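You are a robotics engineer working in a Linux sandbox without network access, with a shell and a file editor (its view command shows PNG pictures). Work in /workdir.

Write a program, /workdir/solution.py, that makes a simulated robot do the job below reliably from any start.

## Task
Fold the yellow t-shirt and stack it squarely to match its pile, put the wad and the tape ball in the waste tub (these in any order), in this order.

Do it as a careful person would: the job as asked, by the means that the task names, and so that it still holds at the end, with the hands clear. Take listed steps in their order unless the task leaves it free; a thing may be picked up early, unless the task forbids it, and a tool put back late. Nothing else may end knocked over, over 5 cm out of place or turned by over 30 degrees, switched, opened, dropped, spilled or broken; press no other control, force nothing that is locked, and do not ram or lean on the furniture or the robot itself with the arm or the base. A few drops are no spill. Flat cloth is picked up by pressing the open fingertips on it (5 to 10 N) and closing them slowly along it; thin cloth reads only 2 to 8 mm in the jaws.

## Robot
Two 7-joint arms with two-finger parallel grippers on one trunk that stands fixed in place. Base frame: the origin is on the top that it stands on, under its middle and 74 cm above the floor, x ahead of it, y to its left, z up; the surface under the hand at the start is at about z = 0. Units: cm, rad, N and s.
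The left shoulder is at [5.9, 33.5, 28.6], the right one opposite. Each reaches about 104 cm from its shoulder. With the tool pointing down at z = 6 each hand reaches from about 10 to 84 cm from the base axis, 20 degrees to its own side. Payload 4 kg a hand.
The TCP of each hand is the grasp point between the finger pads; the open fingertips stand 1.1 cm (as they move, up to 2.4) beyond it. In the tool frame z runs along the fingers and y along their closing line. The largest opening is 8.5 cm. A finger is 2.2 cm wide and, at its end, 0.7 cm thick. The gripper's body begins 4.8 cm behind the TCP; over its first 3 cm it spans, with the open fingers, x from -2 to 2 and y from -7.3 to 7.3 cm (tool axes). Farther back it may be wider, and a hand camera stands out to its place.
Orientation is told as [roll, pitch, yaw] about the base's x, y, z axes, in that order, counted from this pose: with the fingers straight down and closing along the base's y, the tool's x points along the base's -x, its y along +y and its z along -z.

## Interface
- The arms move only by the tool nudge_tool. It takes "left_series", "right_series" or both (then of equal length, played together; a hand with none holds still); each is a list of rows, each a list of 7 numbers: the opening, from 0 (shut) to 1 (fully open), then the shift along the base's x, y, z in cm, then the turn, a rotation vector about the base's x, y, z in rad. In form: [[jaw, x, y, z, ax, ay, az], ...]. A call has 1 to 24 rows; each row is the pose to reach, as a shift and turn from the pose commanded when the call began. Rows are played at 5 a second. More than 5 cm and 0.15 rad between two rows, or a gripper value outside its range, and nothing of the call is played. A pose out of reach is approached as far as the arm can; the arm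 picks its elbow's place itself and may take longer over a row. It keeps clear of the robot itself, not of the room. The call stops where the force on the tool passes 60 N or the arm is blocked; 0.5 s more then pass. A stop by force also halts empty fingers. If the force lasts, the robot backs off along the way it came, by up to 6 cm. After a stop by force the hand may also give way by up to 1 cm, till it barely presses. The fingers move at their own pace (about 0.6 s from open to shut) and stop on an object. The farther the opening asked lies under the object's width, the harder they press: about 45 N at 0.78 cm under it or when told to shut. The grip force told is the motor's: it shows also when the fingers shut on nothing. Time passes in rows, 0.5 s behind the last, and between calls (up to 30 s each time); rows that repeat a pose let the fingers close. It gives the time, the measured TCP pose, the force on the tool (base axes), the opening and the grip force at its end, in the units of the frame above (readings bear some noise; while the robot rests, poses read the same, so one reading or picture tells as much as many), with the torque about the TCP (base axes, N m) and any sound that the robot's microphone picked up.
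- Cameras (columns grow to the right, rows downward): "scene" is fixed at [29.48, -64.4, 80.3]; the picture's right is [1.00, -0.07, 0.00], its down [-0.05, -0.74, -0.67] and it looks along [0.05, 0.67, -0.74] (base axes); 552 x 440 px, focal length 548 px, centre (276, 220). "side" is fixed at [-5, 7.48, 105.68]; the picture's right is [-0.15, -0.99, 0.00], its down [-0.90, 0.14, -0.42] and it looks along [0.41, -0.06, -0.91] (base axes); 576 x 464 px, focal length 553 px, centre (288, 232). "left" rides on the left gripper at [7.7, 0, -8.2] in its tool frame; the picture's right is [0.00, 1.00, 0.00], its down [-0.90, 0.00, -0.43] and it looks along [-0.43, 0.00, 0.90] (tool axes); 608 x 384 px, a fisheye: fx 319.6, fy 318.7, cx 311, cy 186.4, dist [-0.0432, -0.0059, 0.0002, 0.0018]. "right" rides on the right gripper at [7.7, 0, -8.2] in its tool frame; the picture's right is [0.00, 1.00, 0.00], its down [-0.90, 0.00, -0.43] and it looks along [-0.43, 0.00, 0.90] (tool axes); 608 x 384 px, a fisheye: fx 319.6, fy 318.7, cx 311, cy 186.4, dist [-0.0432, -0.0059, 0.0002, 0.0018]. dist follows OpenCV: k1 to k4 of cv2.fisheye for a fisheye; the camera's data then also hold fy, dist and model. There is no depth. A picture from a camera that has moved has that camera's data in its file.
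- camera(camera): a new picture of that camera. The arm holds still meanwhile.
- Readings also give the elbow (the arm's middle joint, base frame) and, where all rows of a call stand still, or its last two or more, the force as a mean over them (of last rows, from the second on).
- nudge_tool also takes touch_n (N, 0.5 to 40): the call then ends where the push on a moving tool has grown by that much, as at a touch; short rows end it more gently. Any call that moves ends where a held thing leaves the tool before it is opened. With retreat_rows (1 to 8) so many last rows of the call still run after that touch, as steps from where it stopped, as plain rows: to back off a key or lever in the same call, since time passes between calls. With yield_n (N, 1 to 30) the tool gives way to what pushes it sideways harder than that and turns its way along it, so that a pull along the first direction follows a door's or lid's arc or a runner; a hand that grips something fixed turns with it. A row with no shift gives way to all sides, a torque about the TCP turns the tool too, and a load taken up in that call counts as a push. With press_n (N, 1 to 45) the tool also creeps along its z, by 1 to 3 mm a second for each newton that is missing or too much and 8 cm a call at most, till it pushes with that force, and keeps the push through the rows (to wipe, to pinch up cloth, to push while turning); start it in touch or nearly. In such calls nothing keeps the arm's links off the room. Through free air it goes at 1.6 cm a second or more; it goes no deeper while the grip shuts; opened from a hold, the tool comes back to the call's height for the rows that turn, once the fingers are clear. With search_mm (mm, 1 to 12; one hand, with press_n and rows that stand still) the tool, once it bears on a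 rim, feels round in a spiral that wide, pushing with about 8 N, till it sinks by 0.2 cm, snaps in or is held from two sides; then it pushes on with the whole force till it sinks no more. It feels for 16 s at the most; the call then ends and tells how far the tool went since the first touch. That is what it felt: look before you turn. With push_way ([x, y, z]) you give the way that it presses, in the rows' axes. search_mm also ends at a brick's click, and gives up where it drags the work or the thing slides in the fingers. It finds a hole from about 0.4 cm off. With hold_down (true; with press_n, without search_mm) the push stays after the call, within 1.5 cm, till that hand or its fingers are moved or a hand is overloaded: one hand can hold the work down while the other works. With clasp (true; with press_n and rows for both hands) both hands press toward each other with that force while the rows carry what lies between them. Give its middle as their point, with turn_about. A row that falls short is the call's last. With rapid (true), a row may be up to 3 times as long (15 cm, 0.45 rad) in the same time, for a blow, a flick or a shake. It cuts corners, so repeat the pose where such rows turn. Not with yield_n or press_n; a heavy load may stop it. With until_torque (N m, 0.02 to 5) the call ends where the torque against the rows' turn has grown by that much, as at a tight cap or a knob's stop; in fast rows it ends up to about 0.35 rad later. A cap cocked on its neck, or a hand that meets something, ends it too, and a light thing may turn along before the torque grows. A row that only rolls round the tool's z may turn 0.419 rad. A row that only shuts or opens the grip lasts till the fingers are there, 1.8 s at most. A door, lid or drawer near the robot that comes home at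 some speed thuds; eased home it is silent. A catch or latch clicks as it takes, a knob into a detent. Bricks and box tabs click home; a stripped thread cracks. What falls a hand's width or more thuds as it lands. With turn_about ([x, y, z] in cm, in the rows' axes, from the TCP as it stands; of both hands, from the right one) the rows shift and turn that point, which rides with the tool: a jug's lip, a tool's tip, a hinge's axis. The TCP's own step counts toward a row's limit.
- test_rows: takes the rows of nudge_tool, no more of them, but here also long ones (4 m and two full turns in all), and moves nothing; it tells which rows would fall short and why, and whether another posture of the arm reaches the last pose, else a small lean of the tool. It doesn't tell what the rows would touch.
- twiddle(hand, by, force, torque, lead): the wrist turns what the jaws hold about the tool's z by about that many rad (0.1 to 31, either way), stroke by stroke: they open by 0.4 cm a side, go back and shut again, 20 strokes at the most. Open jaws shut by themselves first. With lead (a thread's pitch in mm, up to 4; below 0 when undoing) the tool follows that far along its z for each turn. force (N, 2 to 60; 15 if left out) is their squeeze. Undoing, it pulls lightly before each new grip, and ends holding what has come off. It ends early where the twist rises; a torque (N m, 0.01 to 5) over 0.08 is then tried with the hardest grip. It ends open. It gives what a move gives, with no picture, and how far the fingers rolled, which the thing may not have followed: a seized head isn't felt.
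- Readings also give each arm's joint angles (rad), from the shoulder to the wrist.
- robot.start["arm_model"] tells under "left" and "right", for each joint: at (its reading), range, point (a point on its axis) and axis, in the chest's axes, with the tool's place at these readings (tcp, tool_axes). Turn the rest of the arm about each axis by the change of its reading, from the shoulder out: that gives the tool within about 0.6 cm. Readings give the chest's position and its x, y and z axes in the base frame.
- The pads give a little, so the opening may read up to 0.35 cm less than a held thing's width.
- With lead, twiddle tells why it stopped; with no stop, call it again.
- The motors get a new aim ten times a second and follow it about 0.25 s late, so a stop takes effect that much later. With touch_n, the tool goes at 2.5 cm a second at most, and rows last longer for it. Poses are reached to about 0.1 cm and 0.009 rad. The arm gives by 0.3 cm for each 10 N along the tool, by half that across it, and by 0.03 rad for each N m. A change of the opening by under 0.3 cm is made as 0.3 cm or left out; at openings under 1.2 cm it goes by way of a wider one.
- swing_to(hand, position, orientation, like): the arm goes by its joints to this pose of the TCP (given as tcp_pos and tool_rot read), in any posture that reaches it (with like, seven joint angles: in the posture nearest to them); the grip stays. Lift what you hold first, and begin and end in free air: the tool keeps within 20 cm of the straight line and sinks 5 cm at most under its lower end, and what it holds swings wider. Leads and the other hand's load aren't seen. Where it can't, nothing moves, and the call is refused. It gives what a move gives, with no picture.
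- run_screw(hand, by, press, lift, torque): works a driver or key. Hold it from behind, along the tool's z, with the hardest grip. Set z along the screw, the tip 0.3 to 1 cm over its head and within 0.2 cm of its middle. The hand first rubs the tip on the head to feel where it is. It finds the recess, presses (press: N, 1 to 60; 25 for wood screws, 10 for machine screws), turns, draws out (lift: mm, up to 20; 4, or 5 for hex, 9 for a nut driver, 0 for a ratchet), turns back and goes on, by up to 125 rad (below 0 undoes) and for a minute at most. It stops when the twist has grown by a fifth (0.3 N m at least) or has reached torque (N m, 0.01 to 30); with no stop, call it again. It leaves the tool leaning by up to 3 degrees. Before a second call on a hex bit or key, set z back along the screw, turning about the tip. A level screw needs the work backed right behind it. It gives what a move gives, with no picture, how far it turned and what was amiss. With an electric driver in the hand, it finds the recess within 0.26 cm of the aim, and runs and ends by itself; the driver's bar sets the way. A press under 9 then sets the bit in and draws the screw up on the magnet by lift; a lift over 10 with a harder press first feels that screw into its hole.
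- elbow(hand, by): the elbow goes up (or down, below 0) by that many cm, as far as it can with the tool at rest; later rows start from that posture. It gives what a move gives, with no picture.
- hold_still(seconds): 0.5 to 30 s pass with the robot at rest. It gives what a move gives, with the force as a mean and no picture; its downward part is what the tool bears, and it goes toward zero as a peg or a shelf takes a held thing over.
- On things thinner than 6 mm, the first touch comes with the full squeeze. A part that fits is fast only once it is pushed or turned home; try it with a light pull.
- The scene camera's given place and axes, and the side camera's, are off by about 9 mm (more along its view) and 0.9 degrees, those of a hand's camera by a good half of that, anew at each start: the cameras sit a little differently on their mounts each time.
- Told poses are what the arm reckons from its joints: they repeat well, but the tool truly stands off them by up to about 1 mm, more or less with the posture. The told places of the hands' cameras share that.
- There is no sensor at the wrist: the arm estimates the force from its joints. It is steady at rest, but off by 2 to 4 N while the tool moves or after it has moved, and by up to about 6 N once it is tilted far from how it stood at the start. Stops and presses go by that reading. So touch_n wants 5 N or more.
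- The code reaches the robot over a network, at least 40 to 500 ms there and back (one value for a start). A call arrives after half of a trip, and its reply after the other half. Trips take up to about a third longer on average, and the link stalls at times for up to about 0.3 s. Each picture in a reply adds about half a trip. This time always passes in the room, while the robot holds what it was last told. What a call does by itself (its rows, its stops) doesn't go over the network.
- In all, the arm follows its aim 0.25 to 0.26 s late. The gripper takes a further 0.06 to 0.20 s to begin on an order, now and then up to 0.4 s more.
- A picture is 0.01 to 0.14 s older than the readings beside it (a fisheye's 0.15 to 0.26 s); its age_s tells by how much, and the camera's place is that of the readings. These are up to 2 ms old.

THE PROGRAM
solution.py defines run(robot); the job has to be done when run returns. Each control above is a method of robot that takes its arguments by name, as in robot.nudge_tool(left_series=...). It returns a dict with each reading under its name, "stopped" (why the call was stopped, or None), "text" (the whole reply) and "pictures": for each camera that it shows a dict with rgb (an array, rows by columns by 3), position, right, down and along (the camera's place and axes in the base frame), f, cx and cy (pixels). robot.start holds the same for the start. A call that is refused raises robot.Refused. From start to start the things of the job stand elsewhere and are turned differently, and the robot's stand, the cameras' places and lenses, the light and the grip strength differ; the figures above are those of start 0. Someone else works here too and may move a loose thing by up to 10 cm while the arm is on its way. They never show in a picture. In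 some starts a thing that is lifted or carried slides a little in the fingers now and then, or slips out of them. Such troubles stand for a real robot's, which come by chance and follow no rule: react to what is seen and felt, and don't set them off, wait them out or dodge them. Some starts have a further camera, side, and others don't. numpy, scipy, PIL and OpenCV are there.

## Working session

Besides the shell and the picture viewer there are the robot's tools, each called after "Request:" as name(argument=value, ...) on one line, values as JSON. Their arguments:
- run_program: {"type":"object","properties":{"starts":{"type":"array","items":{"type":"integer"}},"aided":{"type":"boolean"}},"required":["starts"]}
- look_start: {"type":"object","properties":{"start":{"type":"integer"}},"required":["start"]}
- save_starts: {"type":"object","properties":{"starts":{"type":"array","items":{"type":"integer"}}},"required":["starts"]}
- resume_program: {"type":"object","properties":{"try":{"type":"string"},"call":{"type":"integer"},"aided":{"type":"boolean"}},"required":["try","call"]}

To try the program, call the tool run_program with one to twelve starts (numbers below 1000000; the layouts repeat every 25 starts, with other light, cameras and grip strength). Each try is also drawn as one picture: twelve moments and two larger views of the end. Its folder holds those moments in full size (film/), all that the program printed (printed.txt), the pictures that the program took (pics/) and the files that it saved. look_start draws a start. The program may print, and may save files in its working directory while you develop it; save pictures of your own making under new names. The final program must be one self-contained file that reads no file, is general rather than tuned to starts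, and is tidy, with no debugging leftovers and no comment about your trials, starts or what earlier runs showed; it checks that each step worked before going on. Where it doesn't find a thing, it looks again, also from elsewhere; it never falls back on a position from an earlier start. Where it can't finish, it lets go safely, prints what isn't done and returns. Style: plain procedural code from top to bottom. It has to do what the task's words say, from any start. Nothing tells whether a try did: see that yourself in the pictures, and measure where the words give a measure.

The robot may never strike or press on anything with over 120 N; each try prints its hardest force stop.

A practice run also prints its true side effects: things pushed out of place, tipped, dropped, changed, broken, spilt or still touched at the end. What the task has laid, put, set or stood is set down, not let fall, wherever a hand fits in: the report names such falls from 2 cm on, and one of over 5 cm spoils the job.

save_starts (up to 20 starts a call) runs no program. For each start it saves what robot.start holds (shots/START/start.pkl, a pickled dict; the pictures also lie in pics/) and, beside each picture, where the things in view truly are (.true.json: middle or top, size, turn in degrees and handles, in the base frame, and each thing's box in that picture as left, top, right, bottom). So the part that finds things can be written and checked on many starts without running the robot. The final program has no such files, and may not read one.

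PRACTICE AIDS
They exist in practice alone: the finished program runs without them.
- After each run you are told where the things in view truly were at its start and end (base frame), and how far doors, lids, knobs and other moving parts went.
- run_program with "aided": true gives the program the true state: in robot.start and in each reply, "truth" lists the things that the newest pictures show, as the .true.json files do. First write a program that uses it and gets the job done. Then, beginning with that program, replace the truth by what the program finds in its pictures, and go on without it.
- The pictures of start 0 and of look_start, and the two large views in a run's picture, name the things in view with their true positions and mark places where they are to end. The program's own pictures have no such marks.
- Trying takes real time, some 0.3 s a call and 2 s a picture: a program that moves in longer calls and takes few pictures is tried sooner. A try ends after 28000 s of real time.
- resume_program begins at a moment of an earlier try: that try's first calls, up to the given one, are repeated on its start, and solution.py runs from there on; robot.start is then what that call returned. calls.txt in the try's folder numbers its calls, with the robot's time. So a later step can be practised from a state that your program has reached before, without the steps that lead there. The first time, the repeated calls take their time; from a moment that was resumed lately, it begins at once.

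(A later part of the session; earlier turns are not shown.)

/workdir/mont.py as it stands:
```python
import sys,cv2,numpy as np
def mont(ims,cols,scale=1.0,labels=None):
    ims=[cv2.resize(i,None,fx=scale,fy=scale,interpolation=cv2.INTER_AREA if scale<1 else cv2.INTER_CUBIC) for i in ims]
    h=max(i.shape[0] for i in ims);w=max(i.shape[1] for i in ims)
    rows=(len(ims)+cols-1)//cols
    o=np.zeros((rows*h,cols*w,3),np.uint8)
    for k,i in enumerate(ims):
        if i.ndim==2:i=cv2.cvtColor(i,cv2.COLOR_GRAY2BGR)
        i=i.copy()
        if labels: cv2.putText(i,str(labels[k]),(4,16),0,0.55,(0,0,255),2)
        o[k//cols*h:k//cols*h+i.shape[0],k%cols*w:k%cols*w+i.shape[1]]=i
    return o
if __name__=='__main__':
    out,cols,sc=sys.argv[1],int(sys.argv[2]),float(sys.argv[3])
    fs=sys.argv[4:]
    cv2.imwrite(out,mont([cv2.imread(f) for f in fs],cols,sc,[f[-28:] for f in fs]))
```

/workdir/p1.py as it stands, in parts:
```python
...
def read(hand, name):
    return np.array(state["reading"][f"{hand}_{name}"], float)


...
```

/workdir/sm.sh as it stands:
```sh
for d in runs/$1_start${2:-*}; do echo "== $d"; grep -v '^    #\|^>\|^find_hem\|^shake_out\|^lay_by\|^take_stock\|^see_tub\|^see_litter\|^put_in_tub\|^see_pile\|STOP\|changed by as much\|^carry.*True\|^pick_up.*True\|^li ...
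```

```bash
cd /workdir; bash sm.sh 027; rm -f v/a.png; cat > cm2.py <<'E'
"""strip, packet and end of each start, enlarged"""
import sys,glob,cv2,numpy as np,re
from mont import mont
ims=[];lab=[]
for run in sys.argv[1:]:
  for d in sorted(glob.glob(f'runs/{run}_*')):
    L=open(d+'/log.txt').read()
    for pat,w in ((r'> fold_hem_up at #(\d+)',290),(r'fold_hem_up.* -> \w+ #(\d+)',190),(r'covers_pile.* -> \w+ #(\d+)',190)):
        m=re.findall(pat,L);im=cv2.imread(f'{d}/c{int(m[-1]):03d}.png') if m and glob.glob(f'{d}/c{int(m[-1]):03d}.png') else np.zeros((360,360,3),np.uint8)
        ims.append(cv2.resize(cv2.getRectSubPix(im,(w,w),(180,180)),(300,300),interpolation=cv2.INTER_CUBIC));lab.append(d[5:].replace('start',''))
n=len(ims)//3;c=min(n,6);out=[]
for k in range(0,n,c):
    idx=[3*i+j if i<n else None for j in range(3) for i in range(k,k+c)]
    out.append(mont([ims[i] if i is not None else ims[0]*0 for i in idx],c,1 if n<=6 else .8,[lab[i] if i is not None else '' for i in idx]))
cv2.imwrite('v/a.png',np.vstack(out))
E
python cm2.py 027
```

```text
== runs/027_start10
best_place [ 13.11 -25.65 0.2 ] #12;pinch True #17 [0.27, 0.44];lies_flat False #27;best_place [ 14.8 -23.41 0.44] #27;pinch True #32 [0.36, 0.32];lies_flat True #41;spread_shirt [ 14.48 -23.8 0.45] #41;pinch True #46 [0.36, 0.44];fold_side True #54;pinch True #60 [0.63, 0.23];fold_side True #67;pinch True #72 [0.23, 0.61];fold_hem_up True #79;scoop<5> -> True #90 [0.8, 0.84];turn_onto_pile True #94;covers_pile True #98;END wall 1005;
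== runs/027_start33
best_place [ 12.07 -32.18 0.21] #12;pinch True #17 [0.52, 0.24];lies_flat False #27;best_place [ 15.3 -28.41 0.44] #27;pinch True #32 [0.4, 0.48];lies_flat True #41;spread_shirt [ 16.08 -29.52 0.47] #41;pinch True #46 [0.8, 0.4];fold_side True #54;pinch True #60 [0.24, 0.2];fold_side True #67;pinch False #73 [3.0, 3.0];pinch True #83 [0.32, 0.4];fold_hem_up True #89;scoop<5> -> True #100 [0.84, 0.8];turn_onto_pile True #107;covers_pile True #112;END wall 1003;
== runs/027_start37
best_place [38.86 17.5 -2.14] #11;pinch True #16 [0.2, 0.4];lies_flat False #33;best_place [35. 16. -2.09] #33;pinch True #38 [0.55, 0.4];lies_flat True #55;spread_shirt [35.28 16.37 -2.09] #55;pinch True #60 [0.2, 0.28];fold_side True #68;pinch True #74 [0.6, 0.25];fold_side True #82; ! left hand OOR: row 1 (row 1: the arm would meet the other arm; short by 1.6 cm and 0.0 rad); ! left hand OOR: row 3 (row 3: the arm would meet the other arm; short by 2.2 cm and 0.0 rad);pinch False #88 [3.0, 3.05]; ! left hand OOR: row 1 (row 1: the arm would meet the other arm; short by 1.5 cm and 0.0 rad); ! left hand OOR: row 3 (row 3: the arm would meet the other arm; short by 2.0 cm and 0.0 rad);pinch False #101 [3.0, 3.05]; ! left hand OOR: row 1 (row 1: the arm would meet the other arm; short by 2.0 cm and 0.0 rad); ! left hand OOR: row 3 (row 3: the arm would meet the other arm; short by 2.7 cm and 0.0 rad);pinch False #113 [3.0, 2.95];fold_hem_up False #120;KeyError: 'dev abort';;END wall 1000;
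== runs/027_start43
best_place [ 2.34 -4.95 0.26] #11;pinch True #16 [0.25, 0.28];lies_flat False #34;best_place [38. 19. -2.09] #34;pinch True #39 [0.35, 0.55];lies_flat True #48;spread_shirt [37.18 19.21 -2.08] #48;pinch True #53 [0.6, 0.28];fold_side True #61;pinch True #66 [0.45, 0.28];fold_side True #74;pinch False #81 [3.05, 3.0];pinch False #93 [3.05, 3.0];pinch False #105 [3.05, 3.0];fold_hem_up False #113;KeyError: 'dev abort';;END wall 1066;
== runs/027_start5
best_place [ 13.11 -29.15 0.2 ] #12;pinch True #17 [0.39, 0.33];lies_flat False #27;best_place [17.64 -2.24 -0.74] #27;pinch True #32 [0.45, 0.33];lies_flat True #43;spread_shirt [17.53 -2.39 -0.73] #43;pinch True #48 [0.39, 0.24];fold_side True #55;pinch True #60 [0.45, 0.24];fold_side True #67;pinch True #72 [0.33, 0.27];fold_hem_up False #78;KeyError: 'dev abort';;END wall 848;
== runs/027_start7
best_place [ 13.11 -27.15 0.2 ] #12;pinch True #17 [0.36, 0.29];lies_flat False #27;best_place [14.86 -0.26 -0.65] #27;pinch True #32 [0.64, 0.29];lies_flat True #44;spread_shirt [14.18 -0.38 -0.64] #44;pinch True #49 [0.2, 0.4];fold_side True #56;pinch True #61 [0.29, 0.23];fold_side True #68;pinch True #73 [0.72, 0.56];fold_hem_up True #79;scoop<5> -> True #90 [0.85, 0.81];turn_onto_pile True #94;covers_pile True #98;END wall 965;
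```

View /workdir/v/a.png

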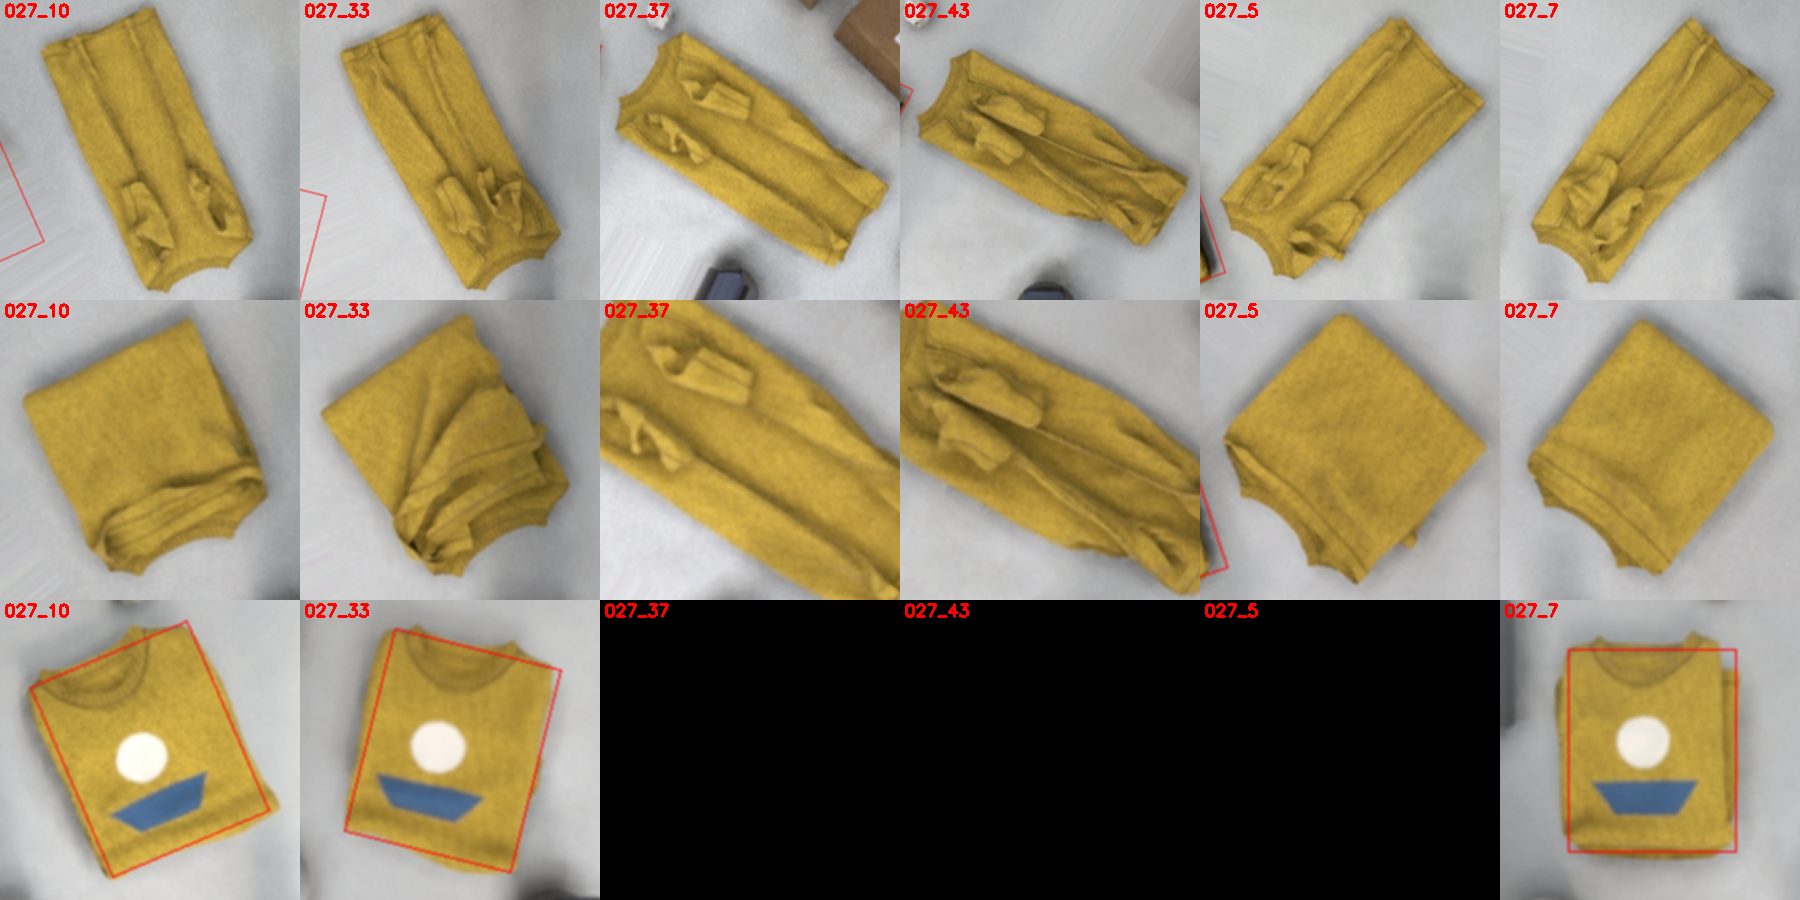

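```bash
cd /workdir && wc -l p1.py p2.py p3.py p4.py && cat p4.py
```

```text
  456 p1.py
  187 p2.py
  202 p3.py
  442 p4.py
 1287 total


# ---------------------------------------------------------------------------- handling cloth

def holding(hands, least=0.08):
    return all(read(hand, "width") > least for hand in hands)


def hover(ways, jaw):
    """Bring the open hands over the starts of their ways; gives the poses in which they grip there."""
    grips = ease({hand: way[0] for hand, way in ways.items()})[0]
    travel({hand: pose(q[:2], 14, q[3], q[4:6], jaw) for hand, q in grips.items()})
    return {hand: q + pose(0, abs(tool_axes(q)[2, 0]), 0, 0, 0) for hand, q in grips.items()}


def let_go(hands, away=0):
    """Open the fingers a little and draw them off the cloth."""
    now = state["wanted"]
    move({hand: [pose(jaw=3), pose(now[hand][:2] + away, now[hand][2] + 2), pose(z=now[hand][2] + 10)]
          for hand in hands})


def pinch(ways):
    """Pinch up flat cloth at the start of each way; tells whether every hand has some."""
    grips = hover(ways, 3)
    if move({hand: [q + pose(0, z, 0, 0, 3) for z in (3, 0.6)] for hand, q in grips.items()}, touch_n=15):
        play([{hand: np.r_[state["pose"][hand][:6], jaw] for hand in grips} for jaw in (3, 3, 3, 3, 1.5, 0)],
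             press_n=7, push_way=[0, 0, -1])
        state["wanted"].update(grips)
        if holding(grips):
            return True
    let_go(grips)
    return False


def scoop(ways, out, depth, thickness, tilt):
    """One finger holds a folded edge down while the other sweeps under all of its layers."""
    sweep = []
    for jaw in [*np.arange(depth + 1.2, 1.3, -0.5), 0, 0, 0]:
        half = max(jaw, 1) / 2
        drawn_back = 5.7 - np.sqrt(5.7 ** 2 - (half - 0.6) ** 2)
        z = max((half + 0.7) * np.sin(tilt) + 0.05, thickness - half * np.sin(tilt)) - drawn_back
        sweep.append(pose((half * np.cos(tilt) - depth) * out, z, 0, -tilt * out, jaw))
    sweep = [sweep[0] + pose(0, z, 0, 0, 0) for z in (5, 1)] + sweep
    move({hand: q + sweep for hand, q in hover(ways, depth + 1.2).items()})
    if holding(ways, 0.7 * thickness):
        return True
    let_go(ways, 2 * out)
    return False


def carry(ways, away=0):
    """Take held cloth on to the end of the ways and let go; tells whether it was held all the way."""
    ahead, arrived = ways, False
    while not arrived:
        passed = sum(norm((way - state["pose"][hand])[:, :3]) for hand, way in ahead.items()).argmin()
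        ahead = {hand: way[passed + 1:] for hand, way in ahead.items()}
        arrived = not all(len(way) for way in ahead.values()) or move(ahead, step=3)
    held = holding(ways)
    let_go(ways, away)
    return held


# ---------------------------------------------------------------------------- spreading

def mirrored(points):
    return np.vstack([points, np.array(points)[::-1] * [1, -1]])


def best_place(footprint, stations, work):
    """A frame with room for the footprint, in which `work` gives a low cost."""
    crowded = 0.3 * np.clip(2 - state["room"], 0, 4) ** 2 + 0.0015 * np.maximum(6 - state["room"], 0)
    coarse, origins = crowded[::PER_CM, ::PER_CM] - crowded.max(), GRID[::PER_CM, ::PER_CM].reshape(-1, 1, 2)

    def covered(corners):
        return cv2.fillPoly(np.zeros((121, 121)), [np.int32(60.5 + corners)], 1)

    def askew(frame):
        return (frame[2] ** 2 + wrap(frame[2] + np.pi * (stations[0][1] < 0)) ** 2) / 2

    def cost(frame):
        cells = on_bench(frame, np.argwhere(covered(footprint).T) - 60)
        return sample(crowded, cells).sum() + askew(frame) + work(frame)

    # How far the hands have to reach at the stations picks one origin for each heading.
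    choices = []
    for turned in np.radians(np.arange(-180, 180, 10))[:, None] * UP:
        shape = covered(on_bench(turned, footprint))
        rough = cv2.filter2D(coarse, -1, shape, borderType=cv2.BORDER_CONSTANT).ravel()
        rough += crowded.max() * shape.sum() + askew(turned)
        for hand, way in joined([abreast(turned, *station) for station in stations]).items():
            own, other = (norm(origins + way[:, :2] - shoulder(h)[:2]) for h in (hand, OTHER[hand]))
            mast = norm(origins + way[:, :2])
            rough += 0.02 * (np.maximum([28 - own, own - 68, 22 - other, 18 - mast], 0) ** 2).sum((0, 2))
        choices.append((rough.min(), turned + np.r_[origins[rough.argmin(), 0], 0]))
    best = cheapest((cost(frame), frame) for _, frame in sorted(choices, key=lambda choice: choice[0])[:9])
    for step in (3, 3, 1.5, 1):
        for change in step * np.diag([1, 1, 0.03]):
            change[:2] -= 22 * change[2] * unit(best[1][2] + QUARTER)
            best = cheapest([best] + [(cost(frame), frame) for frame in best[1] + [change, -change]])
    return best[1]


def find_hem(outline):
    """The shirt's frame and width as told by a straight end between two square sides, or None twice."""
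    edge = mirrored([[-back, SHIRT_WIDTH / 2] for back in range(2, 9)] + [[0, out] for out in range(1, 15)])
    fits = []
    for turned in np.radians(np.arange(360))[:, None] * UP:
        level, across = in_frame(turned, outline).T
        sides = across[abs(level.max() - level - 4.5) < 0.5]
        end = np.median(level[level > level.max() - 2]), (sides.min() + sides.max()) / 2
        frame = np.r_[on_bench(turned, end), turned[2]]
        fits.append((np.mean(cdist(on_bench(frame, edge), outline).min(1) ** 2) ** 0.5, frame))
    misfit, frame = cheapest(fits)
    if misfit > 0.8:
        return None, None
    left, right = outline[cdist(on_bench(frame, mirrored([[3, SHIRT_WIDTH / 2 + 3]])), outline).argmin(1)]
    return moved(between(left, right), -SHIRT_LENGTH), norm(left - right)


def shirt_axis(hem, outline):
    """The frame that runs from the middle of the collar to the middle of the hem."""
    points = in_frame(hem, outline)
    top = points[points[:, 0] < points[:, 0].min() + 3]
    collar = on_bench(hem, [top[:, 0].min(), (top[:, 1].min() + top[:, 1].max()) / 2])
    end = on_bench(hem, [SHIRT_LENGTH, 0])
    return np.r_[end - SHIRT_LENGTH * unit(heading(end - collar)), heading(end - collar)]


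def half_width(frame, outline, side, level):
    """How far the cloth reaches to one side at a level."""
    points = in_frame(frame, outline)
    return (side * points[abs(points[:, 0] - level) < 1, 1]).max(initial=0)


def lies_flat(hem, outline, slack):
    frame = shirt_axis(hem, outline)
    widths = np.array([[half_width(frame, outline, side, level) for side in (1, -1)]
                       for level in (SLEEVE_LEVEL, 24, 30, 36, 41)]) - SHIRT_WIDTH / 2
    return (abs(in_frame(frame, outline)[:, 0].min()) < 3.5 and abs(wrap(frame[2] - hem[2])) < 0.05 * slack
            and widths[0].min() > 0 and abs(widths[1:]).max() < slack)


def shake_out(outline):
    """Lift a crumpled shirt by two corners far apart and draw it out so that its hem shows."""
    corners = square_corners(outline, 3)
    pairs = [(one[0] + two[0] - 0.02 * min(norm(one[1] - two[1]), 25), one, two)
             for one, two in itertools.combinations(corners, 2) if norm(one[1] - two[1]) > 16]
    if pairs:
        grips = np.array([place + 1.3 * legs.sum(0) for _, place, legs in cheapest(pairs)[1:]])
    else:
        grips = outline[list(np.unravel_index(cdist(outline, outline).argmax(), [len(outline)] * 2))]
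        grips += 0.05 * (grips[::-1] - grips)
    right, left = sorted(grips, key=lambda point: point[1])
    now = between(left, right)
    lift = [(now, 0, norm(left - right), 0), (now, 0, norm(left - right) - 2, 18)]
    stations = [(42, CUFF_SPAN, 41), (48, CUFF_SPAN, 38), (26, CUFF_SPAN, 28), (14, CUFF_SPAN - 2, 16),
                (9, 34, 4), (8, 32, 1.5)]
    footprint = mirrored([[6, 19], [16, 19], [36, 17], [47, 15]])

    def ways_to(place, span=np.inf):
        across = [(frame, 0, spacing, 40) for frame, spacing
                  in zip(frames_between(now, moved(place, 42))[1:], (28, 35, 41))]
        return joined([abreast(frame, along, min(spacing, span), z) for frame, along, spacing, z
                       in lift + across + [(place, *station) for station in stations]])

    def work(place):
        return 0.5 * effort(ways_to(place), 2) + effort(joined([abreast(place, 33, 28, 0)]))

    place = best_place(footprint, stations[1::4], work)
    ways = ways_to(place)
    if pinch(ways):
        move({hand: way[1:2] for hand, way in ways.items()}, step=3)
        # The hands part only till the cloth between them is taut.
        if not move({hand: way[2:6] for hand, way in ways.items()}, touch_n=12) and state["reading"]["stopped"]:
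            ways = ways_to(place, norm((state["pose"]["left"] - state["pose"]["right"])[:2]) - 2)
        carry(ways)
        state["shirt"] = on_bench(place, footprint)


def lay_by_hem(hem, width, turn_over):
    """Lift the shirt by the corners of its hem and lay it down, collar first, where it folds well."""
    swapped = np.argmin([effort(joined([abreast(hem, SHIRT_LENGTH - 1, sign * 28, 0)])) - 4 * sign
                         for sign in (1, -1)])
    before, after = np.pi * swapped * UP, np.pi * (swapped != turn_over) * UP
    lift = [(moved(hem, SHIRT_LENGTH - 1) + before, width - 3, 0), (moved(hem, 34) + before, 28, 24)]
    stations = [(along, 28 * np.cos(after[2]), z) for along, z in ((1, 46), (1, 42), (37, 5), (42, 1))]
    footprint = mirrored([[0, 6], [4, 13], [13, 20], [19, 16], [SHIRT_LENGTH + 3, 16]])

    def ways_to(place):
        across = [(frame, 28, 46) for frame in frames_between(moved(hem, 37) + before, place + after)[1:-1]]
        return joined([abreast(frame, 0, spacing, z) for frame, spacing, z in lift + across]
                      + [abreast(place, *station) for station in stations])

    def work(place):
        folds = [(SLEEVE_LEVEL, 18, 10), (SHIRT_LENGTH - 2, 15, 10)]
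        stacking = [abreast(place, along, 13, 2, 0.15) for along in (42, 7)]
        stacking += [abreast(state["pile"][0], 0, 14, 5.5, 0.15)]
        return (0.5 * effort(ways_to(place), 2) + sum(folding_ways(place, side, folds)[0] for side in (1, -1))
                + effort(joined(stacking, 2 * np.pi)))

    place = best_place(footprint, stations[::3] + [(7, 13, 2), (42, 13, 2)], work)
    ways = ways_to(place)
    if pinch(ways):
        carry(ways)
        state["shirt"] = on_bench(place, footprint)


def spread_shirt():
    """Get the shirt to lie flat with its back up; gives its frame."""
    for attempt in range(12):
        colour, outline = see_shirt()
        hem, width = find_hem(outline)
        flat = hem is not None and lies_flat(hem, outline, min(0.7 + 0.4 * attempt, 2.3))
        if hem is None:
            shake_out(outline)
        elif flat and not blue_patches(colour, outline):
            return shirt_axis(hem, outline)
        else:
            lay_by_hem(hem, width, turn_over=flat)
    return require(False, "the shirt does not come to lie flat")


# ---------------------------------------------------------------------------- folding

def folding_ways(frame, side, points):
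    """Cost and ways of turning points (level, distance out, fold line) of one side over."""
    places = on_bench(frame, [(level, side * out) for level, out, _ in points])
    hands = min(itertools.permutations(HANDS, len(points)),
                key=lambda order: norm(places - [shoulder(hand)[:2] for hand in order]).sum())
    choices = []
    for order in (hands, hands[::-1])[:1 + (0 < np.ptp(places[:, 1]) < 12)]:
        ways = joined([{hand: pose(on_bench(frame, [level, side * (line + (out - line) * np.cos(angle))]),
                                   0.8 * (out - line) * np.sin(angle) + np.sqrt(angle / np.pi), frame[2], 0, 0)
                        for hand, (level, out, line) in zip(order, points)}
                       for angle in np.linspace(0, np.pi, 7)])
        choices.append((effort(ways, 6), ways))
    return cheapest(choices)


def best_turned(ways):
    """The ways with each hand turned about the vertical to where it has room."""
    for hand, way in list(ways.items()):
        choices = []
        for turn in np.radians(np.arange(0, 360, 45)):
            turned = {**ways, **joined([{hand: q + pose(0, 0, turn, 0, 0)} for q in way], 2 * np.pi)}
            choices.append((effort(turned, 6, 4) + 0.4 * abs(np.sin(turn)) + 0.03 * (turn > 0), turned))
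        ways = cheapest(choices)[1]
    return ways


def fold_side(frame, side):
    """Fold one side in to the pile's width, by its sleeve and its hem; tells whether both are in."""
    half = state["size"][1] / 2
    for _ in range(4):
        level, across = in_frame(frame, state["shirt"]).T
        sleeve = np.argmax(np.minimum(side * across, 19.5) - 0.4 * abs(level - SLEEVE_LEVEL))
        points = [(level[sleeve], min(side * across[sleeve], 19.5) - 1.5, half + 0.8),
                  (SHIRT_LENGTH - 2, half_width(frame, state["shirt"], side, SHIRT_LENGTH - 2) - 1.15, half + 0.4)]
        points = [(level, out, min(line, out - 2)) for level, out, line in points if out > half + 1.2]
        if not points:
            return True
        ways = best_turned(folding_ways(frame, side, points)[1])
        if pinch(ways):
            carry(ways)
            state["folds"].append((ways, 0))
        see_shirt()
    return False


def measure_strip(frame):
    """The frame at the middle of the strip's hem, the strip's length, and its width at the hem."""
    strip, (length, _) = rectangle(state["shirt"], frame[2])
    level, across = in_frame(strip, state["shirt"]).T
    hem = np.median(level[(level > 0) & (abs(across) < 4)])
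    left, right = np.array([[half_width(strip, state["shirt"], side, level) for level in (7 - length / 2, hem - 3)]
                            for side in (1, -1)])
    top, bottom = on_bench(strip, np.c_[[7 - length / 2, hem], (left - right) / 2])
    return np.r_[bottom, heading(bottom - top)], length / 2 + hem, left[1] + right[1]


def fold_hem_up(frame):
    """Fold the strip over to the pile's length; tells whether that gave a neat packet."""
    size = state["size"]
    for _ in range(3):
        hem, length, width = measure_strip(frame)
        travelled = 2 * (length - size[0]) - 5.5
        arc = [(0, 0), (0.13, 7), (0.31, 13), (0.52, 17), (0.72, 13.5), (0.9, 8), (1, 3.5)]
        ways = joined([abreast(hem, -0.9 - share * travelled, max(width - 3.2, 13.5), z)
                       for share, z in arc], 2 * np.pi)
        if pinch(ways):
            carry(ways)
            state["folds"].append((ways, 0.8))
            state["shirt"] = box(moved(hem, size[0] / 2 - length), size)
            break
        see_shirt()
    outline = see_shirt(0.8)[1]
    folded = rectangle(outline, frame[2])[1]
    return abs(folded - size).max() < 2.5 and area(outline) > 0.85 * folded.prod()


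def unfold():
    """Take back the folds that were made, the last one first."""
    while state["folds"]:
        ways, height = state["folds"].pop()
        for way in ways.values():
            way[[0, -1], 2] = 1.5, height
        back = {hand: way[::-1] for hand, way in ways.items()}
        if pinch(back):
            carry(back)


# ---------------------------------------------------------------------------- stacking

def turn_onto_pile(frame):
    """Lift the packet by its fold and lay it face up on the pile; tells whether it got there."""
    pile = see_pile()[0]
    for _ in range(3):
        packet, (length, width) = rectangle(see_shirt(0.8)[1], frame[2])
        hang = length - 2.8
        lifted, over = moved(packet, length / 2 - 16), moved(pile, length / 2)
        stations = [(lifted, 16, 0), (lifted, 10, 12), (lifted, 3, 21)]
        stations += [(frame, 3, hang + 9) for frame in frames_between(lifted, over)]
        # The loose ends are drawn up over the pile's edge, so that none of them turns under.
        stations += [(over, along, z) for along, z in ((3, hang + 2.5), (-4, hang + 1.5), (7 - hang, 15),
                                                       (3 - hang, 10), (-hang, PILE_HEIGHT + 1.3))]
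        ways = joined([abreast(frame, along, width - 4.6, z, 0.15) for frame, along, z in stations], 2 * np.pi)
        if scoop(ways, unit(packet[2]), 3.2, 0.8, 0.35):
            carry(ways, -1.5 * unit(pile[2]))
            state["folds"].append((ways, PILE_HEIGHT + 0.6))
            return True
    return False


def covers_pile():
    """Whether the packet lies face up on the pile, edge on edge."""
    pile, size = state["pile"][0], state["size"]
    colour, outline = see_cloth(box(pile, size + 6), PILE_HEIGHT + 0.8)
    patches = [in_frame(pile, centre(patch)) for patch in blue_patches(colour, outline)]
    return (len(patches) == 1 and norm(patches[0] - [size[0] / 2 - PATCH_LEVEL, 0]) < 2.2
            and (abs(in_frame(pile, outline)) - size / 2).max() < 2)


def fold_and_stack():
    """Tells whether the shirt has come to lie neatly on its pile."""
    for _ in range(3):
        unfold()
        frame = spread_shirt()
        spread = state["shirt"]
        if (fold_side(frame, 1) and fold_side(frame, -1) and fold_hem_up(frame)
                and turn_onto_pile(frame) and covers_pile()):
            return True
        state["shirt"] = spread
    return False


# ---------------------------------------------------------------------------- litter

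def lies_in_tub(name):
    tub, view = see_tub()
    colour = flatten(view, 2)[0]
    shows = is_grey(colour) & (colour.mean(2) > 0.55) if name == "wad" else is_brown(colour)
    return bool(outlines(shows & filled(box(tub, TUB_SIZE - 1.5)), 5))


def pick_up(name):
    """Grip the thing with the left hand and lift it; tells whether it is held."""
    place = see_litter(name)
    forward = state["walls"][1, :2]
    yaw = easy_yaw("left", place, heading(-forward))
    for _ in range(3):
        # The lean keeps the hand's camera off the things along the back of the bench.
        travel({"left": pose(place - 5 * forward, 14, yaw, 0.3 * forward, 8.5),
                "right": out_of_the_way("right", place)})
        before = place
        place = fit_litter(name, [take_view("left")], state["bench"] & (norm(GRID - before) < 14))
        if place is None:
            return False
        state[name] = place
        if norm(place - before) < 2:
            break
    if move({"left": [pose(place - 1.2 * forward, 5.5)]}) and move({"left": [pose(place + 0.3 * forward, 0.7)]}, touch_n=8):
        move({"left": [pose(jaw=0)] * 3})
    move({"left": [pose(z=14)]}, step=3)
    return holding(["left"], 1.5)


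def put_in_tub(name):
    """Set the thing down on the tub's floor, in its own half; tells whether it lies there."""
    for _ in range(6):
        if pick_up(name):
            tub = see_tub(jaw=0)[0]
            place = on_bench(tub, [3.2 if name == "wad" else -3.2, 0])
            travel({"left": pose(place, 14, easy_yaw("left", place, tub[2] + np.pi), 0, 0)})
            if holding(["left"], 1.5) and move({"left": [pose(z=7.5)]}):
                move({"left": [pose(z=1.2)]}, touch_n=8)
                move({"left": [pose(jaw=2 * LITTER_RADIUS + 0.9)] * 3 + [pose(z=14)]}, step=2)
            if lies_in_tub(name):
                return True
    return False


# ---------------------------------------------------------------------------- the job

def begin(robot):
    state.update(robot=robot, reading=robot.start, chest=np.array(robot.start["chest position"]),
                 mount={}, shoulder={}, pose={}, wanted={}, folds=[])
    for hand in HANDS:
        state["mount"][hand] = np.zeros(6)
        state["shoulder"][hand] = state["chest"] + robot.start["arm_model"][hand]["point"][0] * (1 - UP)
        state["pose"][hand] = state["wanted"][hand] = measured_pose(hand, 8.5)
    # Till the bench has been seen, the arms go little farther to the sides than they stand.
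    state["walls"] = np.array([[0, side, max(46, side * read(hand, "tcp_pos")[1] + 12,
                                             side * read(hand, "elbow")[1] + 7)] for hand, side in SIDE.items()])
    state["parcels"] = np.array([[1, 0, 55]])


def clear_hands():
    """Set down what is still held, and lift the hands."""
    full = [hand for hand in HANDS if state["pose"][hand][6] == 0 and holding([hand])]
    if full:
        move({hand: [pose(z=1.5)] for hand in full}, touch_n=8)
        move({hand: [pose(jaw=5.5)] * 3 for hand in full})
    move({hand: [pose(z=max(state["pose"][hand][2], 18))] for hand in HANDS})


def run(robot):
    begin(robot)
    to_do = {"shirt": "the shirt is not neatly on its pile",
             **{name: f"the {name} is not in the tub" for name in LITTER}}
    try:
        survey()
        if fold_and_stack():
            del to_do["shirt"]
        for name in LITTER:
            if put_in_tub(name):
                del to_do[name]
    except (RuntimeError, robot.Refused) as trouble:
        print(f"Stopped: {trouble}.")
    clear_hands()
    if to_do:
        print(f"Not done: {'; '.join(to_do.values())}.")
```

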